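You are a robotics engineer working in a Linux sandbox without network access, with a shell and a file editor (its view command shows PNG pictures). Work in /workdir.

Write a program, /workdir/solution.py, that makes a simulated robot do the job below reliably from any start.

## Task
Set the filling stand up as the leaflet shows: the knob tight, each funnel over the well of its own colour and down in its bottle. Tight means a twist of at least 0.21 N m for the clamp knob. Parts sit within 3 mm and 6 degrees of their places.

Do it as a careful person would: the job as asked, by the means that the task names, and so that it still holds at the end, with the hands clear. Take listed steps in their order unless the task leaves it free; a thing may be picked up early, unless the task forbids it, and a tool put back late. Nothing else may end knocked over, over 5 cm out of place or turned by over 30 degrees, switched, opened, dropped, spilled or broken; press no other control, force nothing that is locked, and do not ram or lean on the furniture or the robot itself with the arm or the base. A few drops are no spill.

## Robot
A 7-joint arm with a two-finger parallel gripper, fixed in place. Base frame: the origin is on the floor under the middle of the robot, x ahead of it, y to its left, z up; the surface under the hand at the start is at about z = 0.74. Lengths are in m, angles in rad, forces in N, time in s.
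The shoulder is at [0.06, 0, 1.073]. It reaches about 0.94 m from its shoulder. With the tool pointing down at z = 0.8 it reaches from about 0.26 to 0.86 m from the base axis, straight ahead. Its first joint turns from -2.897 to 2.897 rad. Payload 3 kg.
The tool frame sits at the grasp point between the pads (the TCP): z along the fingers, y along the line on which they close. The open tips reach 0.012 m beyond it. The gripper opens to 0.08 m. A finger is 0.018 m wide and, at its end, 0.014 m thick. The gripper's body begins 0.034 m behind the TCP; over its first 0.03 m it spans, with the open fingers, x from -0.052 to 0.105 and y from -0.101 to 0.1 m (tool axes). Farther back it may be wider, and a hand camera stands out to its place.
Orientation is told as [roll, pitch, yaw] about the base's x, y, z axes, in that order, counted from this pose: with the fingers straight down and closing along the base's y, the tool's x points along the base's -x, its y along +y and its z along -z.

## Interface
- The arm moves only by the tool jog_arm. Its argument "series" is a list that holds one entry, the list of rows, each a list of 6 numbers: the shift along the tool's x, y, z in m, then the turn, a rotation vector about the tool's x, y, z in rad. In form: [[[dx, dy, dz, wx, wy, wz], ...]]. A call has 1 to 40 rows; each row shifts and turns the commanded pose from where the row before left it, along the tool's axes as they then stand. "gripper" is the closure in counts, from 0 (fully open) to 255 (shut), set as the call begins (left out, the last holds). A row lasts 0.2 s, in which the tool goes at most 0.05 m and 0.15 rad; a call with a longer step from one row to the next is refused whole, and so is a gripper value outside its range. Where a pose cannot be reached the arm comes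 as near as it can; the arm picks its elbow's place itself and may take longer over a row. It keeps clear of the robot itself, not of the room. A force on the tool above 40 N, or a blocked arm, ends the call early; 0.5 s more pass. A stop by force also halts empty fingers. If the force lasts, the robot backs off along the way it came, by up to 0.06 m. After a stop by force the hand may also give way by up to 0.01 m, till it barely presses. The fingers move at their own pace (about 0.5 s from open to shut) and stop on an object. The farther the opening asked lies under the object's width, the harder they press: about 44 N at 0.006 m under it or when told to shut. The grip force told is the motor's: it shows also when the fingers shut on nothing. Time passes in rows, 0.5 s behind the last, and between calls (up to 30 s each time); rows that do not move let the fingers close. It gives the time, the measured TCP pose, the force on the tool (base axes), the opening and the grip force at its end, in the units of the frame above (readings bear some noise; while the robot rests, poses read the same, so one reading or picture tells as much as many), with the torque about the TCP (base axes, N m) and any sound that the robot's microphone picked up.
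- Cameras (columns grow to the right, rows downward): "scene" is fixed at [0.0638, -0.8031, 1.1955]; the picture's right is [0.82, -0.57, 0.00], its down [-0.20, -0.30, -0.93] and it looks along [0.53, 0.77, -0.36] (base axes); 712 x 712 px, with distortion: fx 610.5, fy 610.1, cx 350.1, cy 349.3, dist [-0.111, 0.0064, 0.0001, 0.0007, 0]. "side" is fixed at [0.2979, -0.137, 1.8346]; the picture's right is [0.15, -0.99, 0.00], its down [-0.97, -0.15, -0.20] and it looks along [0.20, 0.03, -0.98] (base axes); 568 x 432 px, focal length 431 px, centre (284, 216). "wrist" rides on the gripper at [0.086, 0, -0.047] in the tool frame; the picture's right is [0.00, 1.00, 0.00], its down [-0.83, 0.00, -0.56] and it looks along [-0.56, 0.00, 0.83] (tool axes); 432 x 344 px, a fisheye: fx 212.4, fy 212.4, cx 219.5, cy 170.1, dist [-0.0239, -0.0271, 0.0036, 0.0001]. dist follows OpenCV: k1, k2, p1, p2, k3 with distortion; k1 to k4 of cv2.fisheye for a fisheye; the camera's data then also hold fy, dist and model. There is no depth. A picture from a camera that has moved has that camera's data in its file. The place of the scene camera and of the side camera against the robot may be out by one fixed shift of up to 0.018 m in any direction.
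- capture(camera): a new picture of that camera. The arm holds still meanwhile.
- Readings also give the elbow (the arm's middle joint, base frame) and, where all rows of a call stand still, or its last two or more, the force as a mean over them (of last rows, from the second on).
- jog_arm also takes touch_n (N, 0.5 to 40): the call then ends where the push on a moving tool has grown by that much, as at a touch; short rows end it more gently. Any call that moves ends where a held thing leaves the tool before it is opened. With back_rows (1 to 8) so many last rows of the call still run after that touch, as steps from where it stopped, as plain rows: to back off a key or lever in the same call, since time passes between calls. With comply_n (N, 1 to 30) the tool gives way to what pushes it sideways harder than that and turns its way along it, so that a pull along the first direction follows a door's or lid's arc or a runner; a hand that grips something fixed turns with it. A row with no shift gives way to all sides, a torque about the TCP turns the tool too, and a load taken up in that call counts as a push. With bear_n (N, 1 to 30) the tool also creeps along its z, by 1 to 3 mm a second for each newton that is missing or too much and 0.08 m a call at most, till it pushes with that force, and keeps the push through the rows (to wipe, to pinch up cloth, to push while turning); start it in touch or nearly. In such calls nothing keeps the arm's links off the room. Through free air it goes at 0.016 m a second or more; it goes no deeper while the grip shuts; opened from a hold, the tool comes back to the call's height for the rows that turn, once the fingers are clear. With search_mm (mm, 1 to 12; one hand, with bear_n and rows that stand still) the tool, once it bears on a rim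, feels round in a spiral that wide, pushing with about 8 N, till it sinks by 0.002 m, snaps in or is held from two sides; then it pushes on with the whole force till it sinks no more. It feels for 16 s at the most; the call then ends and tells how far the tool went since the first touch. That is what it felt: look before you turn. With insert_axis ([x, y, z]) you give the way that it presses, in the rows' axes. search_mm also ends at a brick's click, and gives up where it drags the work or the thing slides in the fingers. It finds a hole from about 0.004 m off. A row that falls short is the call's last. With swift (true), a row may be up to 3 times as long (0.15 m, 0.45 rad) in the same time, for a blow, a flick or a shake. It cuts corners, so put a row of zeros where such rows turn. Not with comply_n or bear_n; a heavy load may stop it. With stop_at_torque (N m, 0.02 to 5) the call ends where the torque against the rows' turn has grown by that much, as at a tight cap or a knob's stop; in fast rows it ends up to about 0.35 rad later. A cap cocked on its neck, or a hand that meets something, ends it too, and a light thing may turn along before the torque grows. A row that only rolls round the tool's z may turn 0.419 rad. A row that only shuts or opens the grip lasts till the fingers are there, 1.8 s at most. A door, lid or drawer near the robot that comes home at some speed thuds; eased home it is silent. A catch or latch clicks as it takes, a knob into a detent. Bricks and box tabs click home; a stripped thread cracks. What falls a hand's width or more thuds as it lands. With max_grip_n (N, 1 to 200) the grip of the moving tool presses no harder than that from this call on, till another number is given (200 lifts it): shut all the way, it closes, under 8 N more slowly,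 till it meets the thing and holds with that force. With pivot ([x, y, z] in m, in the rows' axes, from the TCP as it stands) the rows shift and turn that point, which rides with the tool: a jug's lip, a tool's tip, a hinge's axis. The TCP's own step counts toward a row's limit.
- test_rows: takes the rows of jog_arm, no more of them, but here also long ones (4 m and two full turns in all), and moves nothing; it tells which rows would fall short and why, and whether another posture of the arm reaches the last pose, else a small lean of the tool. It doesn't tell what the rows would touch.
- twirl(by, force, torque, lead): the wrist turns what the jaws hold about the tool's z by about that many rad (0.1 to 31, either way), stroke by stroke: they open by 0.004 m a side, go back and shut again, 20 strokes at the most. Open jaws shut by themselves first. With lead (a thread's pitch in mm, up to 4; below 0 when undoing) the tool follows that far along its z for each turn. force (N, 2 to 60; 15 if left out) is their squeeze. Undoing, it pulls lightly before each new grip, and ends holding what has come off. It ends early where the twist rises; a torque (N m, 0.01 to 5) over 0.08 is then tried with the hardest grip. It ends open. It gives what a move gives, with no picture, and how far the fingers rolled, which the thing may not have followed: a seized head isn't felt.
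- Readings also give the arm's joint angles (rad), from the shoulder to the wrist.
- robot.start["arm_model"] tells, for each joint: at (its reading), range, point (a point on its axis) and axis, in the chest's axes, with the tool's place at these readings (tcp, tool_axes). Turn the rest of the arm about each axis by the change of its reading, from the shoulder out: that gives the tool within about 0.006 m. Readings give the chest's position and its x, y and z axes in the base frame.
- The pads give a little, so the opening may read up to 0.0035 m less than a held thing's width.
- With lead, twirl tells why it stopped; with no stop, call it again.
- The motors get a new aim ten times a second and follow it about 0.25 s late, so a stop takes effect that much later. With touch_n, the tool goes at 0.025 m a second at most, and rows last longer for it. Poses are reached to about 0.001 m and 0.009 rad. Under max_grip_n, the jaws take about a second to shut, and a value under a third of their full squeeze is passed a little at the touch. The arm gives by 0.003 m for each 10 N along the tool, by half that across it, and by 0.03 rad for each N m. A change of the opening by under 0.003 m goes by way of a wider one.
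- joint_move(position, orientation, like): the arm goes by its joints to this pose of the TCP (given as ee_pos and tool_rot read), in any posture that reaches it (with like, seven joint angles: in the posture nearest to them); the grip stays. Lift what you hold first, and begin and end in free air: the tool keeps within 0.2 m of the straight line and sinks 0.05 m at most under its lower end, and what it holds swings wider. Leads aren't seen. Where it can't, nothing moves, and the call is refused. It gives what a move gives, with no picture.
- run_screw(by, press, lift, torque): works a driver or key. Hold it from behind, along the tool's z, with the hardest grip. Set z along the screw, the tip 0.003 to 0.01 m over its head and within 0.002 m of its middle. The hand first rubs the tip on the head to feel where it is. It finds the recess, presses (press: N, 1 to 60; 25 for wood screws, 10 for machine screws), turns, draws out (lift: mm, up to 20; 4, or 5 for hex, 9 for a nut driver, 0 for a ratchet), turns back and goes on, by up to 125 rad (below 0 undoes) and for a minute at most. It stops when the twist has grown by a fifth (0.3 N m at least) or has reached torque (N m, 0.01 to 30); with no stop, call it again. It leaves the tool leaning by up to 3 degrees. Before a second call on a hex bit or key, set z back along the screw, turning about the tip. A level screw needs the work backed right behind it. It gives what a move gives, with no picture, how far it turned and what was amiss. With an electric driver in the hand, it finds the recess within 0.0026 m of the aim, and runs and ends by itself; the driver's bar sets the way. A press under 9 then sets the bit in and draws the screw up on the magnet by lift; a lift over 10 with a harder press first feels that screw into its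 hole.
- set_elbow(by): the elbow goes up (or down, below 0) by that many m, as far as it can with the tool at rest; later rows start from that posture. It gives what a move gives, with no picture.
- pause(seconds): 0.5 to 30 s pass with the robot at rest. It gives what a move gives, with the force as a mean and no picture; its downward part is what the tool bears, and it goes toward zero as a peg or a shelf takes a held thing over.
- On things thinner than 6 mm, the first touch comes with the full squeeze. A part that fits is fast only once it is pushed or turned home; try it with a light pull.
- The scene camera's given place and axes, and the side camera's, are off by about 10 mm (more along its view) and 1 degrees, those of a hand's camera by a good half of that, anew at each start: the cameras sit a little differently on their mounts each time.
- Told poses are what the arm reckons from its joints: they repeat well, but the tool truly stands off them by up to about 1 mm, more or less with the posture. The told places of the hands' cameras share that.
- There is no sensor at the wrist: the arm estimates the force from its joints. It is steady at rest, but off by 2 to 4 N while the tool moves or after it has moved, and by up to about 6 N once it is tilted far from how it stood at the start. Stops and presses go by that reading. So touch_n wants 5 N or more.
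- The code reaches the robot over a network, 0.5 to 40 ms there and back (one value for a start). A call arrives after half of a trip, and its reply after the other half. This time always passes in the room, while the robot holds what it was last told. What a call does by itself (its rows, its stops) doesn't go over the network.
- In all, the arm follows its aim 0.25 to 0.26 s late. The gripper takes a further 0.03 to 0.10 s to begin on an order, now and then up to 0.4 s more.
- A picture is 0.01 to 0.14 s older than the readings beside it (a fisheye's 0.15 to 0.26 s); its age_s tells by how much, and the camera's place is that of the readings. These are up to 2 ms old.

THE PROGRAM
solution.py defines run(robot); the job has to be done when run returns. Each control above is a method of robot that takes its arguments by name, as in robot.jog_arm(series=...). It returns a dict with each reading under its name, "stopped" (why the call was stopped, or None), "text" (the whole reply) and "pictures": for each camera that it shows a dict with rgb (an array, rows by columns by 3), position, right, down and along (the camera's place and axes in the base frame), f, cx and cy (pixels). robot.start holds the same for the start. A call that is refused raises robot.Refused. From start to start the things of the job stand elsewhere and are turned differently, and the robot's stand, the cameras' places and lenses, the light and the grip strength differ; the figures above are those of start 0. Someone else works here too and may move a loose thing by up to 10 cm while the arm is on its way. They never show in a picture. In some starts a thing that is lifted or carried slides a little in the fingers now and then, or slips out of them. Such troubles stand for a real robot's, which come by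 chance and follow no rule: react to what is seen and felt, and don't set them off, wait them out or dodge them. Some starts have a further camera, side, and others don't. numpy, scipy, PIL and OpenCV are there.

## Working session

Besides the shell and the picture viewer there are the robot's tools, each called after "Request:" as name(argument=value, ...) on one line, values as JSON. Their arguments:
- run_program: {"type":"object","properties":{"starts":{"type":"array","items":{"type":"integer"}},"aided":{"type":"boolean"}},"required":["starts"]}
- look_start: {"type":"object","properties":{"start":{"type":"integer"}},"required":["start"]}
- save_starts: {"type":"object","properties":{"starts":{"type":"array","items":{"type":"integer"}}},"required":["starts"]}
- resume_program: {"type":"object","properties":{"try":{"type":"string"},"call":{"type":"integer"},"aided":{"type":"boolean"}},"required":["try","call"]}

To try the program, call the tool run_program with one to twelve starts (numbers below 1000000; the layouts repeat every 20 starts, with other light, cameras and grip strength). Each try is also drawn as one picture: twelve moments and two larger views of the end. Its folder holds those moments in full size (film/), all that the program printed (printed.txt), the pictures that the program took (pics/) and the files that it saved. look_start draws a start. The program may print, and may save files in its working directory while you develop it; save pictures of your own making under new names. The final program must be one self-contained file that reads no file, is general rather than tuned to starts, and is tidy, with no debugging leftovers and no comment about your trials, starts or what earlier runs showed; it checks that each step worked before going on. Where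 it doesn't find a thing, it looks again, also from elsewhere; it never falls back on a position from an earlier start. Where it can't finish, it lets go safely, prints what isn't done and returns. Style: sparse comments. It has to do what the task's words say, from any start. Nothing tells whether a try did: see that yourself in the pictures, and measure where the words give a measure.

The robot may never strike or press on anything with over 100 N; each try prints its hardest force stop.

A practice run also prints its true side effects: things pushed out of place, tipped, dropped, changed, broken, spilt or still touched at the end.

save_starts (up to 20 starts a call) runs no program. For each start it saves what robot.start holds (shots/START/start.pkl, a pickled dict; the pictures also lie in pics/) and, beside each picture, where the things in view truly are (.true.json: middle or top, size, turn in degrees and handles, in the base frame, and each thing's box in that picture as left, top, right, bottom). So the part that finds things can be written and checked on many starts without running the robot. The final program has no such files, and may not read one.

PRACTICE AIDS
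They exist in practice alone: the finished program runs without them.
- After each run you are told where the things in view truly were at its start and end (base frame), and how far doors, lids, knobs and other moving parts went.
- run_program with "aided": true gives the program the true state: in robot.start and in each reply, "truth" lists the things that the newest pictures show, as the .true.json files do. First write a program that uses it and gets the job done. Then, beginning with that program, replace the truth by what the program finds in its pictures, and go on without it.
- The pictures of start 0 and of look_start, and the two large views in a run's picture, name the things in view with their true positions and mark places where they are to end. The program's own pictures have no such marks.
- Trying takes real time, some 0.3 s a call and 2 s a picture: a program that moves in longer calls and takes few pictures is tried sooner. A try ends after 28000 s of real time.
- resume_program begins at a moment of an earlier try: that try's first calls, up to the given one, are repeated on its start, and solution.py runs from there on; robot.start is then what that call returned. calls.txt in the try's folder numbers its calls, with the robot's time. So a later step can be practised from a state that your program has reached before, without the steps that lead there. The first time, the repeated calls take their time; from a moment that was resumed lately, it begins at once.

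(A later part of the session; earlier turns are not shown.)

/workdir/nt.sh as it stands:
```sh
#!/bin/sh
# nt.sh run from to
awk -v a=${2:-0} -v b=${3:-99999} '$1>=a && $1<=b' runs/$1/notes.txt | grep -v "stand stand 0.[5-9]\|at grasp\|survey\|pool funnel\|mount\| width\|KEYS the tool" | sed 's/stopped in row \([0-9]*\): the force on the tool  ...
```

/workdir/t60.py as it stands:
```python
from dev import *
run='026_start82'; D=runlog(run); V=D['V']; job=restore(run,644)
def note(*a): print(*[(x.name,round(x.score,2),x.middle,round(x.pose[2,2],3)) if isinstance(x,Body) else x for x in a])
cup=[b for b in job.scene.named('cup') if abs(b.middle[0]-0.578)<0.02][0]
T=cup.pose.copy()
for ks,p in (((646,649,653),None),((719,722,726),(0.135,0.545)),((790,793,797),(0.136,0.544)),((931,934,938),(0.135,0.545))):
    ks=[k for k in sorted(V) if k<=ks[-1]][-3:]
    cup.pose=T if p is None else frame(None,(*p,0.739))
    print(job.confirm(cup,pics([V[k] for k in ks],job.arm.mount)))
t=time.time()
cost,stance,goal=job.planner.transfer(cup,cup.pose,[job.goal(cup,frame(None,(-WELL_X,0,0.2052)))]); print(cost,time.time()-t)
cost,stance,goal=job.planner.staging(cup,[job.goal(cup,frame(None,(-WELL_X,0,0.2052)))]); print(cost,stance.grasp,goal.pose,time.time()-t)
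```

```bash
cd /workdir && export OMP_NUM_THREADS=1 OPENBLAS_NUM_THREADS=1 && sed -i 's/    print(job.confirm(cup,pics(\[V\[k\] for k in ks\],job.arm.mount)))/    print(job.confirm(cup,pics([V[k] for k in ks],job.arm.mount)),cup.score,cup.pose[2,2],cup.middle)/' t60.py && python3 t60.py | head -4; cp -r src bak/src_v7; cat src/b_view.py src/f_calib.py src/g_scan.py src/i_scene.py; tail -3 src/d_models.py; cat mk.sh; awk 'length>120' solution.py | wc -l
```

```text
True 0.7682485039528762 -0.9997471300881534 [0.578  0.2389 0.7566]
True 0.679204409461915 -0.9997494577656753 [0.1373 0.54   0.7572]
True 0.7280630522121224 -0.9998307891109695 [0.1445 0.5455 0.7572]
True 0.726785697324802 -0.9999217081746542 [0.1341 0.5517 0.7573]


class View:
    """One picture with its camera; `mount` is the correction of the camera's told pose."""

    def __init__(self, pic, mount=None):
        self.rgb = np.asarray(pic["rgb"])
        self.h, self.w = self.rgb.shape[:2]
        axes = np.array([pic["right"], pic["down"], pic["along"]], float).T
        self.told = frame(rot(rotvec(axes)), pic["position"])
        self.f = np.array([pic["f"], pic.get("fy", pic["f"])], float)
        self.c = np.array([pic["cx"], pic["cy"]], float)
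        self.fisheye = pic.get("model") == "fisheye"
        self.k = np.zeros(5)
        dist = np.ravel(pic.get("dist", []))
        self.k[:len(dist)] = dist[:5]
        self.remount(np.eye(4) if mount is None else mount)

    def remount(self, mount):
        self.pose = self.told @ mount
        self.eye = self.pose[:3, 3]

    def lens(self, X):
        k, z = self.k, X[..., 2]
        if self.fisheye:
            r = np.maximum(np.hypot(X[..., 0], X[..., 1]), 1e-9)
            t = np.arctan2(r, z)
            ahead = t < 1.2
            t2 = np.minimum(t, 1.3) ** 2
            xy = X[..., :2] * (t * (1 + t2 * (k[0] + t2 * (k[1] + t2 * (k[2] + t2 * k[3])))) / r)[..., None]
        else:
            x, y = np.moveaxis(X[..., :2] / np.maximum(z, 1e-6)[..., None], -1, 0)
            r2 = np.minimum(x * x + y * y, 1.6)
            ahead = (z > 0) & (r2 < 1.6)
            s = 1 + r2 * (k[0] + r2 * (k[1] + r2 * k[4]))
            xy = np.stack([x * s + 2 * k[2] * x * y + k[3] * (r2 + 2 * x * x),
                           y * s + 2 * k[3] * x * y + k[2] * (r2 + 2 * y * y)], -1)
        return np.where(ahead[..., None], xy * self.f + self.c, -1e4)

    def project(self, P):
        return self.lens((P - self.eye) @ self.pose[:3, :3])

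    def rays(self, uv):
        uv = np.asarray(uv, float)
        xy = (uv - self.c) / self.f
        if self.fisheye:
            r = np.maximum(norm(xy), 1e-9)
            grid = np.linspace(0, 1.3, 400)
            t = np.interp(r, grid * (1 + sum(self.k[i] * grid ** (2 * i + 2) for i in range(4))), grid)
            d = np.concatenate([xy * (np.sin(t) / r)[..., None], np.cos(t)[..., None]], -1)
        else:
            d = np.concatenate([xy, np.ones_like(xy[..., :1])], -1)
            for _ in range(8):
                d[..., :2] += np.clip((uv - self.lens(d)) / self.f, -0.2, 0.2)
        return unit(d) @ self.pose[:3, :3].T

    def on_level(self, uv, z):
        d = self.rays(uv)
        return self.eye + d * ((z - self.eye[2]) / np.minimum(d[..., 2], -1e-3))[..., None]


def match_views(views):
    """Rays (camera axes) of the features that two pictures share, with the pictures' numbers."""
    sift, found, rows = cv2.SIFT_create(1200, contrastThreshold=0.012, enable_precise_upscale=True), [], []
    for v in views:
        grey = cv2.resize(cv2.cvtColor(v.rgb, cv2.COLOR_RGB2GRAY), None, fx=1.5, fy=1.5, interpolation=cv2.INTER_CUBIC)
        keys, marks = sift.detectAndCompute(grey, cv2.resize(v.lit, grey.shape[::-1]))
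        uv = (np.array([k.pt for k in keys]).reshape(-1, 2) + 0.5) / 1.5 - 0.5
        found.append((uv, np.sqrt(marks / marks.sum(1, keepdims=True)) if len(keys) > 10 else None))
    for i, j in zip(*np.triu_indices(len(views), 1)):
        (a, da), (b, db) = found[i], found[j]
        if da is None or db is None or not 0.04 < norm(views[i].eye - views[j].eye) < 0.6:
            continue
        d = np.sqrt(np.maximum(2 - 2 * da @ db.T, 0))
        k, two = d.argmin(1), np.partition(d, 1, axis=1)[:, :2]
        good = (two[:, 0] < 0.78 * two[:, 1]) & (d.argmin(0)[k] == np.arange(len(k))) & (norm(a - b[k]) > 4)
        rays = [views[n].rays(uv[good]) @ views[n].pose[:3, :3] for n, uv in ((i, a), (j, b[k]))]
        rows.append(np.column_stack([np.full((good.sum(), 2), (i, j))] + rays))
    rows = np.concatenate(rows + [np.zeros((0, 8))])
    return rows[:, :2].astype(int).T, np.stack([rows[:, 2:5], rows[:, 5:]])


def calibrate(views):
    """The wrist camera's true place on its mount, from the way the pictures overlap, and the points in them."""
    pairs, rays = match_views(views)
    told = np.array([v.told for v in views])

    def cross(x):
        poses = (told @ frame(rot(x[3:]), x[:3]))[pairs]
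        (a, b), (p, q) = (poses[..., :3, :3] @ rays[..., None])[..., 0], poses[..., :3, 3]
        na, nb, n = np.cross(q - p, a), np.cross(q - p, b), np.cross(a, b)
        miss = views[0].f[0] * (na * b).sum(1) / np.hypot(norm(na), norm(nb))
        depth = (nb * n).sum(1) / np.maximum((n * n).sum(1), 1e-9)
        return miss, p + depth[:, None] * a, (depth > 0.08) & (depth < 1.0) & (norm(n) > 0.1)

    x, prior = np.zeros(6), np.diag(1 / np.array([0.01, 0.01, 0.015, 0.015, 0.015, 0.015]) ** 2)
    for spread in (6, 5, 4, 3, 2, 1.5, 1, 1, 0.7, 0.5, 0.5, 0.5, 0.5):
        miss, points, near = cross(x)
        J = np.stack([(cross(x + d)[0] - miss) / 1e-6 for d in 1e-6 * np.eye(6)], 1)
        w = near / (1 + (miss / spread) ** 2) ** 2 / spread ** 2
        H = J.T @ (w[:, None] * J) + prior
        x -= np.linalg.solve(H, J.T @ (w * miss) + prior @ x)
    return frame(rot(x[3:]), x[:3]), points[near & (np.abs(miss) < 0.8)]


def trim(mount, sightings):
    """Trims the mount, and the places of bodies whose heights are known, till their views agree."""
    slip, sway = freedom((0.003, 0.003, 0), (0, 0, 0.02)), ((0.002,) * 3, (0.003,) * 3)
    for spread in (3, 2.5, 2, 1.5, 1.2, 1, 1, 0.8):
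        N = np.eye(6 + 3 * len(sightings), 7 + 3 * len(sightings))
        for i, (body, views) in enumerate(sightings):
            k = np.r_[:6, 6 + 3 * i:9 + 3 * i]
            for v in facing(views, body.middle, 10):
                own = freedom(*sway, v.pose[:3, :3])
                own[:, :3] += np.cross(own[:, 3:], body.middle - v.eye)
                N[np.ix_(k, np.r_[k, -1])] += pull(body, v, np.vstack([-own, slip]), (), spread)
        x = 1.3 * np.linalg.solve(N[:, :-1], N[:, -1])
        mount = mount @ nudge(np.eye(4), np.zeros(3), x[:6] @ freedom(*sway))
        for (body, views), step in zip(sightings, x[6:].reshape(-1, 3)):
            body.pose = nudge(body.pose, body.middle, step @ slip)
            for v in views:
                v.remount(mount)
    return mount


def quadratic(xy):
    x, y = xy.T
    return np.array([np.ones_like(x), x, y, x * x, x * y, y * y])


class Tile:
    """A square of level shifts, over which the picture of a point is taken to move quadratically."""

    def __init__(self, half, cells):
        ticks = (np.arange(cells) + 0.5) * 2 / cells - 1
        knots, grid = (np.stack(np.meshgrid(t, t), -1).reshape(-1, 2) for t in (np.array([-0.85, 0, 0.85]), ticks))
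        self.blend = (np.linalg.pinv(quadratic(knots)) @ quadratic(grid)).astype(np.float32)
        self.half, self.knots, self.shifts = half, *(np.c_[a * half, np.zeros(len(a))] for a in (knots, grid))

    def scan(self, body, views, points=64):
        total, count, eyes = 0.0, 0.0, inv(body.pose)
        for v in views:
            P, D = body.shape.edges(apply(eyes, v.eye[None])[0])
            k = np.linspace(0, len(P) - 1, points).astype(int)
            P, D = apply(body.pose, P[k]), D[k] @ body.pose[:3, :3].T
            uv, n = v.across(P[:, None] + self.knots, D[:, None])
            good = (uv > -1e3).all((1, 2)) & (norm(np.cross(D, unit(P - v.eye))) > 0.3)
            if good.sum() > 4:
                terms = np.concatenate([uv, probe(n)], -1)[good].astype(np.float32)
                x, y, c, s = np.moveaxis(terms, -1, 0) @ self.blend
                f = cv2.remap(v.canvas(body.shape.clear), x, y, cv2.INTER_LINEAR)
                weight = 1 / norm(body.middle - v.eye) ** 2 / points
                total = total + weight * (f[..., 0] * c + f[..., 1] * s).sum(0)
                count = count + weight * f[..., 2].sum(0)
        nearest = max([1 / norm(body.middle - v.eye) ** 2 for v in views] + [1])
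        return total / (count + 0.5 * nearest) * np.ones(len(self.shifts))


def facing(views, point, most):
    """The nearest views that show the point."""
    seen = [v for v in views if norm(point - v.eye) < 0.7 and norm(v.project(point) - v.c) < 0.95 * v.f[0]]
    return sorted(seen, key=lambda v: norm(point - v.eye) + 0.001 * norm(v.project(point) - v.c))[:most]


def candidates(bodies, views, centres, tile, most, eyes=5):
    """The best few places, apart from each other, for any of the bodies (given at the origin)."""
    rows = []
    for centre in centres:
        near = facing(views, centre + bodies[0].middle * UP, eyes)
        if near:
            scores = np.array([tile.scan(b.at(shifted(b.pose, centre)), near) for b in bodies])
            best, which = scores.max(0), scores.argmax(0)
            rows += [(best[k], which[k], centre + tile.shifts[k]) for k in np.argsort(-best)[:40] if best[k] > 0.03]
    found = []
    for score, k, place in sorted(rows, key=lambda r: -r[0]):
        if len(found) < most and all(norm(place[:2] - f.middle[:2]) > 0.03 for f in found):
            found.append(Body(bodies[k].name, bodies[k].shape, shifted(bodies[k].pose, place), score))
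    return found


def balls(lo, hi, radius):
    """Balls (x, y, z, radius) that fill a box."""
    ticks = [np.linspace(a + radius, b - radius, int(np.ceil((b - a - 2 * radius) / radius / 1.3)) + 1)
             for a, b in zip(lo, hi)]
    P = np.stack(np.meshgrid(*ticks), -1).reshape(-1, 3)
    return np.c_[P, np.full(len(P), radius)]


PALM = np.vstack([balls((-22, -103, -70), (22, 103, -34), 12), balls((-32, -103, -110), (32, 103, -62), 20),
                  balls((-52, -16, -83), (-30, 16, -44), 10),
                  balls((-44, -95, -146), (44, -45, -106), 20),
                  [(95, 0, -61, 22), (72, 0, -78, 14), (48, 0, -89, 14), (0, 0, -130, 46), (0, 0, -170, 46),
                   (0, 55, -120, 16), (0, 90, -118, 20)]]) / 1000
FINGER = np.vstack([balls((-9, 0, -9), (9, 14, 12), 4), balls((-10, 1, -20), (10, 20, -4), 7),
                    balls((-11, 1, -36), (11, 26, -16), 7),
                    [(x, y, 11, 1) for x in (-8, 8) for y in (1, 13)]]) / 1000
PROP = Shape(Block((0.36, 0.13, 0.12), (0, 0.135, 0.06), step=0.1), Block((0.42, 0.2, 0.002), (0, 0.1, 0.001), step=0.1))
HAND = np.vstack([PALM, FINGER, FINGER * [1, -1, 1, 1]])
SPREAD = np.outer(np.repeat([0, 0.5, -0.5], [len(PALM), len(FINGER), len(FINGER)]), [0, 1, 0, 0])


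def hand_balls(opening):
    return HAND + np.multiply.outer(opening, SPREAD)


def part_balls(shape, pose):
    P = apply(pose, shape.skin(0.011))
    return np.c_[P, np.zeros(len(P))]


class Scene:
    """Everything that the arm has to keep off."""

    def __init__(self, table, column):
        self.table, self.level, self.column, self.bodies = table, table.pose[2, 3], column, []

    def named(self, name):
        return [b for b in self.bodies if b.name == name]

    def near(self, body, distance):
        return [b for b in self.bodies if b is not body and b.name != "prop" and
                b.sdf(body.middle[None])[0] < distance + body.shape.reach]

    def clearance(self, P, radius, skip=(), most=0.08):
        """The least gap between each row of balls and the room."""
        wall = self.table.shape.hi[1] - 0.02 - (P - self.table.pose[:3, 3]) @ self.table.pose[:3, 1]
        column = np.hypot(np.hypot(P[..., 0] - self.column[0], P[..., 1] - self.column[1]),
                          np.maximum(P[..., 2] - self.column[2], 0)) - 0.11
        d = np.minimum(np.minimum(P[..., 2] - self.level, wall), column)
        for body in self.bodies:
            if body not in skip:
                Q = apply(inv(body.pose), P)
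                near = np.maximum(body.shape.lo - Q, Q - body.shape.hi).max(-1) < np.minimum(radius + most, d)
                if near.any():
                    d[near] = np.minimum(d[near], body.shape.sdf(Q[near]))
        return np.minimum((d - radius).min(-1), most)

    def gap(self, tools, load, skip=(), most=0.08):
        return self.clearance(apply(tools, load[:, :3]), load[:, 3], skip, most)
LEAN, SHEET = np.radians(30), 0.305
LEAFLET = Shape(Block((0.42, 0.003, SHEET), (0, 0.0015 + SHEET / 2 * np.sin(LEAN), SHEET / 2 * np.cos(LEAN)),
                      (-LEAN, 0, 0), step=0.012))
#!/bin/sh
cd /workdir; cat src/[a-w]_*.py src/y_dev.py > solution.py; python3 -c "import ast;ast.parse(open('solution.py').read())"; wc -l solution.py
32
```

```bash
cd /workdir && ./mk.sh
```

```text
2080 solution.py
```

Request:
run_program(starts=[119,100,101,102,103,104,105,106,107,108,109,110])

```text
start 119: the program ran to its end; ended at 624 s after 306 calls; force stops 0; side effects: none; picture: runs/027_start119/film.png
truly, at the start (base frame, m): filling stand middle [0.54, 0.452, 0.845], turned 50.0 degrees; funnel bridge middle [0.309, 0.548, 0.765], turned -33.0 degrees; open bottle middle [0.314, 0.738, 0.825], turned -155.0 degrees; filling funnel middle [0.888, 0.335, 0.762], turned -49.0 degrees; strainer cup middle [0.796, 0.106, 0.763], turned -29.0 degrees; open bottle middle [0.697, 0.421, 0.817], turned 173.0 degrees; filling funnel middle [0.694, 0.141, 0.788], turned -135.0 degrees; strainer cup middle [0.573, 0.178, 0.756], turned -180.0 degrees; clamp knob middle [0.405, 0.343, 0.749], turned 162.0 degrees
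truly, at the end (base frame, m): filling stand middle [0.54, 0.452, 0.845], turned 50.0 degrees; funnel bridge middle [0.54, 0.452, 0.932], turned -129.0 degrees; open bottle middle [0.497, 0.398, 0.83], turned 176.0 degrees; filling funnel middle [0.888, 0.335, 0.762], turned -49.0 degrees; strainer cup middle [0.796, 0.106, 0.763], turned -29.0 degrees; open bottle middle [0.583, 0.503, 0.83], turned 177.0 degrees; filling funnel middle [0.694, 0.141, 0.788], turned -135.0 degrees; strainer cup middle [0.573, 0.178, 0.756], turned -180.0 degrees; clamp knob middle [0.54, 0.452, 0.946], turned 121.0 degrees; parts board middle [0.762, 0.239, 0.772], turned -45.0 degrees; leaflet middle [0.782, 0.575, 0.873], turned -46.0 degrees
Stopped because the funnel can't be grasped. Not done: funnel, cup
cpu 60 calls 306 t 624

start 100: the program ran to its end; ended at 338 s after 225 calls; force stops 0; side effects: none; picture: runs/027_start100/film.png
truly, at the start (base frame, m): filling stand middle [0.453, -0.059, 0.845], turned -82.0 degrees; funnel bridge middle [0.56, 0.225, 0.765], turned -58.0 degrees; open bottle middle [0.691, 0.324, 0.825], turned 180.0 degrees; filling funnel middle [0.487, -0.265, 0.78], turned -7.0 degrees; strainer cup middle [0.686, -0.211, 0.764], turned -169.0 degrees; open bottle middle [0.599, -0.011, 0.817], turned -26.0 degrees; filling funnel middle [0.425, -0.385, 0.78], turned -104.0 degrees; strainer cup middle [0.675, -0.351, 0.764], turned 74.0 degrees; clamp knob middle [0.833, -0.348, 0.749], turned 130.0 degrees; parts board middle [0.624, 0.264, 0.751], turned -58.0 degrees
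truly, at the end (base frame, m): filling stand middle [0.453, -0.059, 0.845], turned -82.0 degrees; funnel bridge middle [0.453, -0.058, 0.932], turned -82.0 degrees; open bottle middle [0.463, -0.128, 0.83], turned 122.0 degrees; filling funnel middle [0.487, -0.265, 0.78], turned -7.0 degrees; strainer cup middle [0.686, -0.211, 0.764], turned -169.0 degrees; open bottle middle [0.445, 0.009, 0.83], turned 19.0 degrees; filling funnel middle [0.425, -0.385, 0.78], turned -104.0 degrees; strainer cup middle [0.675, -0.351, 0.764], turned 74.0 degrees; clamp knob middle [0.833, -0.348, 0.749], turned 130.0 degrees; parts board middle [0.658, -0.32, 0.772], turned -90.0 degrees; leaflet middle [0.915, -0.05, 0.873], turned -94.0 degrees
Stopped because the knob can't be grasped. Not done: knob, funnel, cup
cpu 51 calls 225 t 338

start 101: the program ran to its end; ended at 2021 s after 1222 calls; force stops 0; side effects: none; picture: runs/027_start101/film.png
truly, at the start (base frame, m): filling stand middle [0.705, -0.074, 0.845], turned -98.0 degrees; funnel bridge middle [0.566, 0.21, 0.765], turned -98.0 degrees; open bottle middle [0.854, 0.289, 0.764], turned 84.0 degrees; filling funnel middle [0.82, -0.391, 0.762], turned 71.0 degrees; strainer cup middle [0.488, -0.15, 0.756], turned 66.0 degrees; open bottle middle [0.57, -0.001, 0.817], turned 150.0 degrees; filling funnel middle [0.466, -0.313, 0.78], turned 58.0 degrees; strainer cup middle [0.562, -0.384, 0.764], turned 83.0 degrees; clamp knob middle [0.614, -0.504, 0.749], turned 83.0 degrees; parts board middle [0.64, 0.199, 0.751], turned -98.0 degrees
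truly, at the end (base frame, m): filling stand middle [0.704, -0.074, 0.845], turned -98.0 degrees; funnel bridge middle [0.705, -0.073, 0.932], turned 82.0 degrees; open bottle middle [0.696, -0.141, 0.83], turned 178.0 degrees; filling funnel middle [0.415, 0.468, 0.76], turned 122.0 degrees; strainer cup middle [0.714, -0.006, 0.953], turned 158.0 degrees; open bottle middle [0.761, -0.056, 0.784], turned -132.0 degrees; filling funnel middle [0.695, -0.139, 0.923], turned 49.0 degrees; strainer cup middle [0.562, -0.384, 0.764], turned 83.0 degrees; clamp knob middle [0.704, -0.074, 0.946], turned 73.0 degrees; leaflet middle [0.917, -0.057, 0.873], turned -92.0 degrees; parts board middle [0.64, 0.199, 0.751], turned -98.0 degrees
Trying again: the part has slipped
Trying again: the part has slipped
Trying again: the part has slipped
Trying again: the hand met something on its way to the bridge
Trying again: the funnel seems to have moved
Trying again: the cup can't be placed as it is held
Trying again: the cup doesn't go in
Stopped because the cup can't be grasped. Not done: cup
cpu 216 calls 1222 t 2021

start 102: the program ran to its end; ended at 948 s after 529 calls; force stops 0; side effects: none; picture: runs/027_start102/film.png
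truly, at the start (base frame, m): filling stand middle [0.565, 0.524, 0.845], turned -7.0 degrees; funnel bridge middle [0.327, 0.639, 0.765], turned -45.0 degrees; open bottle middle [0.229, 0.784, 0.817], turned -76.0 degrees; filling funnel middle [0.861, 0.245, 0.763], turned -150.0 degrees; strainer cup middle [0.497, 0.277, 0.756], turned -73.0 degrees; open bottle middle [0.45, 0.774, 0.825], turned 32.0 degrees; filling funnel middle [0.727, 0.361, 0.788], turned 72.0 degrees; strainer cup middle [0.695, 0.116, 0.756], turned 89.0 degrees; clamp knob middle [0.428, 0.372, 0.749], turned 176.0 degrees
truly, at the end (base frame, m): filling stand middle [0.565, 0.523, 0.845], turned -7.0 degrees; funnel bridge middle [0.565, 0.523, 0.932], turned -7.0 degrees; open bottle middle [0.498, 0.532, 0.83], turned -147.0 degrees; filling funnel middle [0.498, 0.533, 0.923], turned 62.0 degrees; strainer cup middle [0.633, 0.516, 0.961], turned -31.0 degrees; open bottle middle [0.634, 0.514, 0.83], turned 103.0 degrees; filling funnel middle [0.633, 0.516, 0.923], turned 45.0 degrees; strainer cup middle [0.497, 0.534, 0.961], turned 130.0 degrees; clamp knob middle [0.565, 0.523, 0.946], turned 132.0 degrees; leaflet middle [0.732, 0.715, 0.873], turned -44.0 degrees; parts board middle [0.762, 0.31, 0.772], turned -45.0 degrees
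cpu 81 calls 529 t 948

start 103: the program ran to its end; ended at 968 s after 541 calls; force stops 0; side effects: none; picture: runs/027_start103/film.png
truly, at the start (base frame, m): filling stand middle [0.308, 0.553, 0.845], turned 137.0 degrees; funnel bridge middle [0.115, 0.78, 0.765], turned -45.0 degrees; open bottle middle [0.228, 0.776, 0.825], turned 25.0 degrees; filling funnel middle [0.547, 0.306, 0.788], turned -151.0 degrees; strainer cup middle [0.429, 0.621, 0.756], turned 49.0 degrees; open bottle middle [0.098, 0.487, 0.817], turned -179.0 degrees; filling funnel middle [0.694, 0.533, 0.78], turned -64.0 degrees; strainer cup middle [0.432, 0.32, 0.756], turned 75.0 degrees; clamp knob middle [0.595, 0.472, 0.757], turned 11.0 degrees
truly, at the end (base frame, m): filling stand middle [0.308, 0.553, 0.845], turned 137.0 degrees; funnel bridge middle [0.308, 0.554, 0.932], turned -43.0 degrees; open bottle middle [0.258, 0.601, 0.83], turned -5.0 degrees; filling funnel middle [0.357, 0.507, 0.923], turned -71.0 degrees; strainer cup middle [0.259, 0.601, 0.961], turned 60.0 degrees; open bottle middle [0.358, 0.506, 0.83], turned 150.0 degrees; filling funnel middle [0.259, 0.601, 0.923], turned 8.0 degrees; strainer cup middle [0.358, 0.506, 0.961], turned 94.0 degrees; clamp knob middle [0.308, 0.553, 0.946], turned 3.0 degrees; parts board middle [0.168, 0.833, 0.751], turned -45.0 degrees; leaflet middle [0.55, 0.797, 0.873], turned -44.0 degrees
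Trying again: the knob seems to have moved
cpu 86 calls 541 t 968

start 104: the program ran to its end; ended at 913 s after 488 calls; force stops 0; side effects: none; picture: runs/027_start104/film.png
truly, at the start (base frame, m): filling stand middle [0.563, -0.163, 0.845], turned 159.0 degrees; funnel bridge middle [0.583, 0.12, 0.765], turned -90.0 degrees; open bottle middle [0.449, 0.158, 0.817], turned -54.0 degrees; filling funnel middle [0.72, -0.589, 0.78], turned -66.0 degrees; strainer cup middle [0.419, -0.406, 0.756], turned -43.0 degrees; open bottle middle [0.729, 0.119, 0.825], turned -179.0 degrees; filling funnel middle [0.63, -0.382, 0.788], turned 130.0 degrees; strainer cup middle [0.608, -0.508, 0.764], turned 170.0 degrees; clamp knob middle [0.732, -0.155, 0.749], turned 47.0 degrees
truly, at the end (base frame, m): filling stand middle [0.563, -0.166, 0.845], turned 159.0 degrees; funnel bridge middle [0.564, -0.166, 0.932], turned 160.0 degrees; open bottle middle [0.627, -0.191, 0.83], turned -61.0 degrees; filling funnel middle [0.628, -0.191, 0.923], turned -37.0 degrees; strainer cup middle [0.628, -0.191, 0.961], turned -12.0 degrees; open bottle middle [0.5, -0.142, 0.83], turned -176.0 degrees; filling funnel middle [0.5, -0.142, 0.923], turned -158.0 degrees; strainer cup middle [0.5, -0.141, 0.961], turned -168.0 degrees; clamp knob middle [0.563, -0.166, 0.946], turned 5.0 degrees; parts board middle [0.658, -0.42, 0.772], turned -90.0 degrees
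cpu 79 calls 488 t 912

start 105: the program ran to its end; ended at 1060 s after 569 calls; force stops 0; side effects: none; picture: runs/027_start105/film.png
truly, at the start (base frame, m): filling stand middle [0.541, -0.012, 0.845], turned -15.0 degrees; funnel bridge middle [0.567, 0.254, 0.765], turned -98.0 degrees; open bottle middle [0.725, 0.066, 0.817], turned -170.0 degrees; filling funnel middle [0.836, -0.398, 0.78], turned 5.0 degrees; strainer cup middle [0.629, -0.513, 0.756], turned -6.0 degrees; open bottle middle [0.803, 0.314, 0.817], turned 122.0 degrees; filling funnel middle [0.607, -0.254, 0.788], turned 175.0 degrees; strainer cup middle [0.469, -0.167, 0.756], turned 74.0 degrees; clamp knob middle [0.584, -0.393, 0.757], turned 176.0 degrees
truly, at the end (base frame, m): filling stand middle [0.54, -0.012, 0.845], turned -15.0 degrees; funnel bridge middle [0.54, -0.012, 0.932], turned 165.0 degrees; open bottle middle [0.607, -0.031, 0.83], turned -154.0 degrees; filling funnel middle [0.475, 0.006, 0.923], turned -148.0 degrees; strainer cup middle [0.476, 0.006, 0.961], turned -132.0 degrees; open bottle middle [0.474, 0.006, 0.83], turned -148.0 degrees; filling funnel middle [0.605, -0.03, 0.923], turned -168.0 degrees; strainer cup middle [0.605, -0.029, 0.961], turned 81.0 degrees; clamp knob middle [0.54, -0.012, 0.946], turned 169.0 degrees; parts board middle [0.641, 0.243, 0.751], turned -98.0 degrees
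Trying again: the part has slipped
cpu 94 calls 569 t 1060

start 106: the program ran to its end; ended at 1004 s after 569 calls; force stops 0; side effects: none; picture: runs/027_start106/film.png
truly, at the start (base frame, m): filling stand middle [0.521, -0.205, 0.845], turned -89.0 degrees; funnel bridge middle [0.583, 0.07, 0.765], turned -90.0 degrees; open bottle middle [0.687, -0.189, 0.817], turned -6.0 degrees; filling funnel middle [0.687, -0.498, 0.788], turned -32.0 degrees; strainer cup middle [0.636, -0.34, 0.761], turned 88.0 degrees; open bottle middle [0.427, 0.024, 0.817], turned 22.0 degrees; filling funnel middle [0.721, -0.365, 0.788], turned 98.0 degrees; strainer cup middle [0.497, -0.524, 0.756], turned -24.0 degrees; clamp knob middle [0.387, -0.302, 0.749], turned 43.0 degrees
truly, at the end (base frame, m): filling stand middle [0.521, -0.205, 0.845], turned -89.0 degrees; funnel bridge middle [0.521, -0.205, 0.932], turned -89.0 degrees; open bottle middle [0.521, -0.273, 0.83], turned -27.0 degrees; filling funnel middle [0.521, -0.137, 0.923], turned -46.0 degrees; strainer cup middle [0.522, -0.274, 0.961], turned 94.0 degrees; open bottle middle [0.52, -0.135, 0.83], turned -45.0 degrees; filling funnel middle [0.522, -0.273, 0.923], turned 97.0 degrees; strainer cup middle [0.521, -0.137, 0.961], turned 9.0 degrees; clamp knob middle [0.521, -0.205, 0.946], turned -37.0 degrees; parts board middle [0.658, -0.47, 0.772], turned -90.0 degrees
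Trying again: the part has slipped
Trying again: the part has slipped
cpu 87 calls 569 t 1004

start 107: the program ran to its end; ended at 1060 s after 580 calls; force stops 0; side effects: none; picture: runs/027_start107/film.png
truly, at the start (base frame, m): filling stand middle [0.429, 0.297, 0.845], turned 41.0 degrees; funnel bridge middle [0.327, 0.568, 0.765], turned -45.0 degrees; open bottle middle [0.296, 0.811, 0.764], turned -142.0 degrees; filling funnel middle [0.652, 0.105, 0.78], turned -159.0 degrees; strainer cup middle [0.734, 0.423, 0.756], turned -41.0 degrees; open bottle middle [0.356, 0.431, 0.817], turned -32.0 degrees; filling funnel middle [0.605, 0.233, 0.788], turned 2.0 degrees; strainer cup middle [0.563, 0.487, 0.756], turned -1.0 degrees; clamp knob middle [0.706, 0.277, 0.757], turned -76.0 degrees; parts board middle [0.38, 0.621, 0.751], turned -45.0 degrees
truly, at the end (base frame, m): filling stand middle [0.429, 0.297, 0.845], turned 41.0 degrees; funnel bridge middle [0.428, 0.298, 0.932], turned -139.0 degrees; open bottle middle [0.479, 0.341, 0.83], turned -117.0 degrees; filling funnel middle [0.378, 0.253, 0.923], turned -130.0 degrees; strainer cup middle [0.379, 0.254, 0.961], turned -13.0 degrees; open bottle middle [0.378, 0.253, 0.83], turned -13.0 degrees; filling funnel middle [0.481, 0.343, 0.923], turned 31.0 degrees; strainer cup middle [0.48, 0.342, 0.961], turned 8.0 degrees; clamp knob middle [0.429, 0.297, 0.946], turned -98.0 degrees
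cpu 105 calls 580 t 1060

start 108: the program ran to its end; ended at 1033 s after 570 calls; force stops 0; side effects: none; picture: runs/027_start108/film.png
truly, at the start (base frame, m): filling stand middle [0.439, 0.011, 0.845], turned -101.0 degrees; funnel bridge middle [0.582, 0.313, 0.765], turned -86.0 degrees; open bottle middle [0.857, 0.361, 0.764], turned 94.0 degrees; filling funnel middle [0.579, -0.209, 0.788], turned -131.0 degrees; strainer cup middle [0.59, 0.011, 0.756], turned -146.0 degrees; open bottle middle [0.711, 0.266, 0.825], turned -86.0 degrees; filling funnel middle [0.602, 0.113, 0.78], turned -144.0 degrees; strainer cup middle [0.612, -0.321, 0.764], turned 6.0 degrees; clamp knob middle [0.651, -0.251, 0.757], turned -23.0 degrees
truly, at the end (base frame, m): filling stand middle [0.439, 0.011, 0.845], turned -101.0 degrees; funnel bridge middle [0.44, 0.01, 0.932], turned -101.0 degrees; open bottle middle [0.427, -0.056, 0.83], turned 99.0 degrees; filling funnel middle [0.452, 0.078, 0.923], turned -80.0 degrees; strainer cup middle [0.427, -0.057, 0.961], turned -155.0 degrees; open bottle middle [0.452, 0.077, 0.83], turned -65.0 degrees; filling funnel middle [0.427, -0.056, 0.923], turned -152.0 degrees; strainer cup middle [0.452, 0.076, 0.961], turned 46.0 degrees; clamp knob middle [0.439, 0.011, 0.946], turned -53.0 degrees
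cpu 100 calls 570 t 1033

start 109: the program ran to its end; ended at 999 s after 533 calls; force stops 0; side effects: none; picture: runs/027_start109/film.png
truly, at the start (base frame, m): filling stand middle [0.657, 0.227, 0.845], turned -81.0 degrees; funnel bridge middle [0.562, 0.57, 0.765], turned -94.0 degrees; open bottle middle [0.685, 0.361, 0.774], turned -9.0 degrees; filling funnel middle [0.666, -0.072, 0.788], turned 89.0 degrees; strainer cup middle [0.819, -0.166, 0.756], turned 102.0 degrees; open bottle middle [0.509, 0.343, 0.817], turned -131.0 degrees; filling funnel middle [0.825, -0.044, 0.78], turned -142.0 degrees; strainer cup middle [0.593, -0.103, 0.764], turned -88.0 degrees; clamp knob middle [0.522, 0.245, 0.749], turned -146.0 degrees; parts board middle [0.658, -0.02, 0.772], turned -90.0 degrees
truly, at the end (base frame, m): filling stand middle [0.657, 0.227, 0.845], turned -81.0 degrees; funnel bridge middle [0.657, 0.228, 0.932], turned -81.0 degrees; open bottle middle [0.669, 0.162, 0.83], turned 124.0 degrees; filling funnel middle [0.646, 0.295, 0.923], turned 166.0 degrees; strainer cup middle [0.668, 0.159, 0.961], turned 126.0 degrees; open bottle middle [0.646, 0.293, 0.83], turned -144.0 degrees; filling funnel middle [0.668, 0.16, 0.923], turned 163.0 degrees; strainer cup middle [0.645, 0.295, 0.961], turned -51.0 degrees; clamp knob middle [0.657, 0.227, 0.946], turned 159.0 degrees; leaflet middle [0.904, 0.239, 0.873], turned -91.0 degrees; parts board middle [0.658, -0.02, 0.772], turned -90.0 degrees
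Trying again: the bottle seems to have moved
cpu 92 calls 533 t 999

start 110: the program ran to its end; ended at 953 s after 521 calls; force stops 0; side effects: none; picture: runs/027_start110/film.png
truly, at the start (base frame, m): filling stand middle [0.546, 0.437, 0.845], turned -124.0 degrees; funnel bridge middle [0.292, 0.603, 0.765], turned -45.0 degrees; open bottle middle [0.207, 0.757, 0.817], turned 133.0 degrees; filling funnel middle [0.776, 0.252, 0.788], turned 81.0 degrees; strainer cup middle [0.662, 0.232, 0.764], turned 58.0 degrees; open bottle middle [0.486, 0.565, 0.817], turned 179.0 degrees; filling funnel middle [0.628, 0.126, 0.78], turned -147.0 degrees; strainer cup middle [0.746, 0.065, 0.756], turned 80.0 degrees; clamp knob middle [0.448, 0.151, 0.749], turned -92.0 degrees
truly, at the end (base frame, m): filling stand middle [0.546, 0.437, 0.845], turned -124.0 degrees; funnel bridge middle [0.546, 0.437, 0.932], turned -124.0 degrees; open bottle middle [0.583, 0.493, 0.83], turned 107.0 degrees; filling funnel middle [0.585, 0.494, 0.923], turned 105.0 degrees; strainer cup middle [0.584, 0.493, 0.961], turned 81.0 degrees; open bottle middle [0.509, 0.381, 0.83], turned 159.0 degrees; filling funnel middle [0.509, 0.381, 0.923], turned -47.0 degrees; strainer cup middle [0.508, 0.38, 0.961], turned 110.0 degrees; clamp knob middle [0.546, 0.437, 0.946], turned -110.0 degrees; parts board middle [0.727, 0.274, 0.772], turned -45.0 degrees; leaflet middle [0.679, 0.692, 0.873], turned -43.0 degrees
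cpu 78 calls 521 t 953
```

```bash
cd /workdir; ./nt.sh 027_start100 170 999 | tail -12; ./nt.sh 027_start101 0 99999 135 | grep -v "approach\|pool\|wind\| over " | head -150
```

```text
177 approach bridge 0.88 at[0.56 0.224 0.764] t0.0; 0.8809 0.9821 (0.2mm 0.0deg)
180 approach bridge 0.89 at[0.56 0.224 0.764] t0.0; 0.8895 0.9921 (0.2mm 0.0deg)
188 held bridge 0.83 0.8273 -0.002738 [0.1 0.24 -0.06] (0.3mm 0.0deg)
192 held bridge 0.7548 0.7405 -0.01425 [0.08 0.21 -0.04] (0.2mm 0.0deg)
195 held bridge 0.7498 0.7491 -0.0006556 [0.05 0.19 -0.03] (0.2mm 0.0deg)
196 over bridge 0.87 at[0.452 -0.059 0.966] t0.2; [-0.44 -0.04 34.1]
197 down -3.287e-06 [0.7 -0.2 1.6] touch 21
210 confirm bridge 0.75 at[0.452 -0.059 0.931] t0.0; (0.4mm 0.1deg)
210 sits bridge [-0.6 -0.52 -0.03] 2.7e-06
224 confirm knob 0.67 at[0.832 -0.349 0.748] t0.0; (0.6mm 0.9deg)
224 PRINT Stopped because the knob can't be grasped. Not done: knob funnel cup
225 PRINT cpu 51 calls 225 t 338
68 confirm bottle 0.42 at[0.854 0.29 0.764] t89.7; (2.1mm 0.7deg)
68 plan 1.535 None 19.23 [-2.09 -0.2 60.46]
83 held bottle 0.2099 0.4389 0.229 [0.36 1.03 0.26] (1.1mm 0.1deg)
87 held bottle 0.2084 0.4579 0.2284 [0.37 0.99 0.3] (1.0mm 0.2deg)
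91 held bottle 0.2385 0.308 0.06951 [-1.25 1.02 -6.06] (2.0mm 5.8deg)
93 PRINT Trying again: the part has slipped
97 held bottle 0.06844 0.1344 0.06592 [1.48 0.58 0.18] (1.6mm 1.0deg)
99 put down bottle 0.42 at[0.421 0.42 0.787] t90.0; touch 3
111 confirm bottle 0.14 at[0.478 0.43 0.786] t89.4; (124.1mm 178.2deg)
124 find again bottle 0.22 bottle 0.74 at[0.432 0.408 0.764] t89.7;
134 confirm bottle 0.46 at[0.432 0.408 0.764] t90.1; (1.0mm 0.4deg)
134 plan 0.9771 0.063 45.11 [0.0 0.0 145.0]
150 held bottle 0.3596 0.4559 0.09624 [-1.86 -0.16 1.81] (7.8mm 3.9deg)
154 held bottle 0.3643 0.4513 0.0698 [-1.82 -0.18 1.77] (7.2mm 3.5deg)
162 held bottle 0.3574 0.4437 0.08635 [2.05 0.71 -0.78] (1.2mm 1.2deg)
166 held bottle 0.3733 0.4697 0.07511 [1.98 0.7 -0.64] (1.2mm 1.4deg)
166 stand stand 0.46 at[0.705 -0.072 0.846] t0.0; (1.3mm 0.0deg)
169 held bottle 0.3364 0.4126 0.07618 [3.12 0.77 -0.08] (2.5mm 0.9deg)
169 stand stand 0.45 at[0.705 -0.072 0.846] t0.0; (0.2mm 0.1deg)
171 down 0.00073 [0.6 -1.0 0.2] touch 17
184 confirm bottle 0.18 at[0.696 -0.142 0.83] t0.0; (2.6mm 0.0deg)
184 sits bottle [0.71 0.29 1.53] 3.307e-06
195 confirm bottle 0.28 at[0.569 -0.001 0.818] t0.0; (2.4mm 0.7deg)
195 plan 1.264e-08 0.063 0 [0.0 0.0 141.5]
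211 held bottle 0.2228 0.4255 0.2028 [1.99 1.09 0.58] (1.2mm 1.4deg)
215 held bottle 0.2177 0.4183 0.1702 [1.39 1.07 -0.39] (1.3mm 0.6deg)
218 held bottle 0.2237 0.3164 0.09268 [-0.36 0.94 1.5] (2.1mm 0.5deg)
222 held bottle 0.2363 0.3589 0.08939 [-0.03 0.84 0.64] (1.3mm 0.6deg)
225 held bottle 0.2548 0.3807 0.1259 [0.18 0.79 0.85] (1.2mm 0.3deg)
229 held bottle 0.2628 0.3727 0.08366 [-0.05 0.76 -0.45] (0.9mm 0.2deg)
231 down 0.003552 [-1.0 -1.4 1.9] touch 15
243 confirm bottle 0.29 at[0.714 -0.005 0.832] t0.0; (4.4mm 0.0deg)
243 sits bottle [-1.62 -0.0 3.96] 4.095e-06
253 confirm bridge 0.84 at[0.566 0.21 0.764] t0.0; (1.5mm 0.1deg)
253 plan 2.364e-08 0.069 1.207e-06 [0.0 0.0 5.0]
269 held bridge 0.6906 0.7608 0.0702 [0.1 0.61 -0.42] (0.8mm 0.3deg)
273 held bridge 0.6962 0.7694 0.0704 [0.11 0.6 -0.43] (0.8mm 0.3deg)
275 KEYS heard=thud
276 PRINT Trying again: the part has slipped
292 confirm bridge 0.06 at[0.69 -0.073 0.745] t0.0; (15.5mm 1.6deg)
309 find again bridge 0.22 bridge 0.60 at[0.667 0.041 0.763] t0.0;
324 confirm bridge 0.75 at[0.667 0.041 0.764] t0.0; (0.5mm 0.4deg)
324 plan 0.4909 0.069 8.997 [-39.7 0.0 5.83]
341 held bridge 0.5482 0.654 0.1059 [-0.36 0.82 1.83] (2.0mm 2.3deg)
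345 held bridge 0.5216 0.6681 0.1032 [-0.36 0.81 1.81] (2.0mm 2.4deg)
349 held bridge 0.6172 0.6562 0.03901 [-0.15 0.79 0.28] (0.9mm 0.1deg)
375 find again stand 0.22
415 KEYS heard=thud
416 PRINT Trying again: the part has slipped
428 confirm bridge 0.05 at[0.648 0.295 0.76] t6.0; (16.3mm 6.2deg)
442 find again bridge 0.22 bridge 0.80 at[0.649 0.296 0.759] t10.7;
453 confirm bridge 0.84 at[0.649 0.296 0.76] t10.7; (0.3mm 0.2deg)
453 plan 0.7184 0.069 10.7 [0.0 0.0 11.0]
462 PRINT Trying again: the hand met something on its way to the bridge
476 confirm bridge 0.84 at[0.649 0.296 0.759] t10.7; (0.3mm 0.0deg)
476 plan 0.6581 0.069 11.06 [14.88 -0.0 13.15]
492 held bridge 0.6538 0.6866 0.03281 [-0.69 0.46 0.6] (1.0mm 0.4deg)
496 held bridge 0.6016 0.6561 0.05454 [-0.71 0.55 0.78] (1.2mm 0.4deg)
500 held bridge 0.6153 0.6541 0.02924 [-0.69 0.52 0.75] (1.1mm 0.4deg)
503 held bridge 0.6195 0.6617 0.04216 [-0.7 0.53 0.72] (1.1mm 0.4deg)
505 down 0.000215 [-1.5 -2.2 3.1] touch 19
518 confirm bridge 0.74 at[0.705 -0.073 0.931] t0.0; (0.7mm 0.3deg)
518 sits bridge [-0.29 0.15 -0.29] 3.818e-06
529 confirm knob 0.73 at[0.615 -0.504 0.748] t0.0; (3.0mm 5.0deg)
529 plan 0.1297 0.0515 2.881 [0.83 -1.8 17.68]
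545 held knob 0.643 0.6506 0.007604 [-0.14 0.3 0.36] (0.5mm 0.3deg)
549 held knob 0.5972 0.6037 0.006579 [0.3 0.35 -0.01] (0.5mm 0.6deg)
552 held knob 0.5453 0.5448 -0.0005381 [-0.24 0.73 0.4] (0.9mm 0.3deg)
554 down 0.000386 [0.3 -1.2 4.7] touch 12
566 confirm knob 0.72 at[0.705 -0.074 0.953] t0.0; (0.9mm 0.0deg)
566 sits knob [0.18 0.36 -0.68] 3.307e-06
572 twirl None 19.2 0.9564 2.04
573 twirl None 15.71 0.9534 2.073
574 twirl the twist at the wrist rose to the torque asked for 2.862 0.9534 -0.873
612 confirm knob 0.59 at[0.705 -0.073 0.945] t0.0; (0.7mm 0.1deg)
624 confirm funnel 0.70 at[0.82 -0.391 0.76] t72.0; (1.7mm 1.2deg)
624 plan 2.925 0.0995 29.4 [-6.53 1.87 60.91]
641 held funnel 0.6903 0.6998 0.009497 [-1.28 0.58 0.44] (1.8mm 0.8deg)
649 held funnel 0.7631 0.7769 0.01378 [-0.9 0.62 0.18] (1.4mm 0.8deg)
669 held funnel 0.4883 0.7647 0.2764 [-1.57 0.74 6.56] (11.3mm 6.6deg)
673 held funnel 0.5134 0.7959 0.2646 [-1.24 0.62 6.04] (10.3mm 6.0deg)
676 held funnel 0.7768 0.7784 0.001555 [-0.18 0.8 0.43] (1.2mm 0.7deg)
678 down -0.000494 [-0.1 -1.6 1.9] touch 35
692 confirm funnel 0.76 at[0.716 -0.005 0.921] t0.0; (1.9mm 0.0deg)
692 sits funnel [-0.75 1.48 -1.02] 3.52e-06
705 confirm funnel 0.82 at[0.466 -0.312 0.779] t0.0; (2.7mm 0.2deg)
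705 plan 2.244e-08 0.0995 1.207e-06 [0.0 0.0 67.0]
712 PRINT Trying again: the funnel seems to have moved
725 confirm funnel 0.00 at[0.465 -0.311 0.782] t0.0; (2.7mm 0.0deg)
738 find again funnel 0.22 funnel 0.67 at[0.476 -0.186 0.758] t68.0;
748 confirm funnel 0.73 at[0.476 -0.187 0.759] t66.4; (1.0mm 1.6deg)
748 plan 0.6445 0.0995 36.37 [0.0 0.0 74.2]
764 held funnel 0.7377 0.7602 0.02248 [-0.94 0.43 0.41] (1.4mm 0.5deg)
769 held funnel 0.7472 0.8156 0.06838 [-2.29 0.47 1.63] (2.3mm 0.8deg)
773 held funnel 0.7619 0.84 0.07419 [-2.27 0.54 1.61] (2.3mm 0.8deg)
776 held funnel 0.6538 0.6876 0.03389 [-1.0 0.77 -1.87] (3.9mm 4.6deg)
778 down -0.0001203 [-0.2 -0.8 1.6] touch 35
790 confirm funnel 0.77 at[0.695 -0.139 0.922] t0.0; (2.3mm 0.0deg)
790 sits funnel [-1.85 -0.3 -0.71] 3.912e-06
802 confirm cup 0.76 at[0.489 -0.148 0.756] t0.0; (6.5mm 6.7deg)
802 plan 0.1198 0.066 8.538e-07 [0.0 0.0 33.6]
817 held cup 0.6609 0.6784 0.0175 [-1.96 0.5 0.62] (2.3mm 0.6deg)
822 held cup 0.647 0.6755 0.02848 [-2.12 0.54 0.71] (2.5mm 0.7deg)
825 held cup 0.6654 0.7011 0.03568 [-1.84 0.82 0.71] (2.2mm 0.3deg)
827 down -0.00145 [0.8 0.1 1.6] touch 20
839 confirm cup 0.73 at[0.714 -0.007 0.961] t179.0; (32.4mm 179.5deg)
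839 sits cup [0.95 0.99 32.56] 179
839 plan 2.829 0.066 88.53 [-4.93 0.3 33.88]
856 held cup 0.4174 0.5756 0.1583 [1.01 1.22 -1.57] (6.6mm 17.3deg)
860 held cup 0.4367 0.5141 0.06638 [0.19 1.18 -1.18] (3.2mm 6.2deg)
864 KEYS heard=thud
868 held cup 0.1953 0.6839 0.4885 [-12.86 0.58 -0.58] (14.0mm 10.9deg)
872 held cup 0.2029 0.6214 0.394 [-15.13 0.46 0.49] (15.1mm 0.5deg)
885 PRINT Trying again: the cup can't be placed as it is held
890 held cup 0.2043 0.5408 0.3366 [-14.76 0.71 6.2] (15.7mm 8.8deg)
894 held cup 0.2125 0.5591 0.3259 [-14.67 1.09 5.98] (15.6mm 7.9deg)
896 put down cup 0.73 at[0.42 0.42 0.768] t74.3; touch 17
908 confirm cup 0.30 at[0.415 0.434 0.771] t80.1; (15.6mm 6.0deg)
923 find again cup 0.22 cup 0.51 at[0.4 0.445 0.769] t67.4;
934 confirm cup 0.52 at[0.401 0.445 0.768] t66.2; (1.1mm 1.2deg)
934 plan 0.9728 0.066 39.68 [0.02 0.01 36.34]
949 held cup 0.6099 0.6982 0.08832 [3.39 0.48 -0.4] (3.5mm 0.4deg)
953 held cup 0.5891 0.7203 0.1256 [3.49 0.5 -0.28] (3.7mm 0.8deg)
957 held cup 0.5542 0.5729 0.01877 [-0.32 0.42 0.12] (0.7mm 1.0deg)
960 held cup 0.5705 0.5756 0.00513 [-0.41 0.31 -0.22] (1.0mm 1.8deg)
962 down -0.01047 [3.9 -1.0 1.4] None
965 held cup 0.5578 0.5753 0.01752 [-0.27 0.21 -0.17] (0.8mm 1.5deg)
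969 held cup 0.5787 0.5845 0.003501 [-0.36 0.36 0.14] (0.7mm 1.1deg)
971 down -0.01077 [-0.7 0.1 2.6] None
974 held cup 0.5722 0.5672 -0.004989 [-0.44 0.25 -0.24] (0.9mm 1.3deg)
976 down -0.01111 [-0.5 -1.2 2.8] None
976 PRINT Trying again: the cup doesn't go in
983 held cup 0.6912 0.6746 -0.0166 [-0.47 0.53 0.15] (0.8mm 0.2deg)
985 put down cup 0.52 at[0.414 0.422 0.806] t0.1; touch 3
996 confirm cup 0.12 at[0.423 0.422 0.811] t0.0; (10.4mm 0.1deg)
1011 find again cup 0.22
1057 find again cup inf cup 0.70 at[0.579 0.04 0.757] t10.8;
1069 confirm cup 0.82 at[0.577 0.039 0.756] t0.0; (5.2mm 10.8deg)
1069 plan 0.1198 0.066 0 [0.0 0.0 33.6]
1085 held cup 0.7182 0.739 0.02077 [-1.56 0.79 1.45] (2.4mm 0.4deg)
1089 held cup 0.7192 0.7464 0.02721 [-1.3 0.57 0.88] (1.9mm 0.8deg)
1092 held cup 0.7154 0.7275 0.01202 [-1.26 0.36 1.05] (1.8mm 0.4deg)
1094 down -0.008751 [-2.0 0.1 2.6] touch 22
1106 confirm cup 0.80 at[0.715 -0.006 0.953] t0.0; (8.1mm 0.0deg)
1106 sits cup [-0.19 0.71 -7.95] 4.978e-06
1106 plan 0.1278 0.066 3.415e-06 [0.0 0.0 33.6]
1122 held cup 0.6576 0.7011 0.04348 [-1.84 0.89 1.55] (2.7mm 0.9deg)
1125 held cup 0.6798 0.7225 0.04267 [-1.87 0.69 1.48] (2.7mm 1.0deg)
1128 held cup 0.677 0.7232 0.04623 [-1.96 0.98 1.81] (3.0mm 0.6deg)
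1130 down -0.008306 [-0.7 -0.8 5.0] None
```

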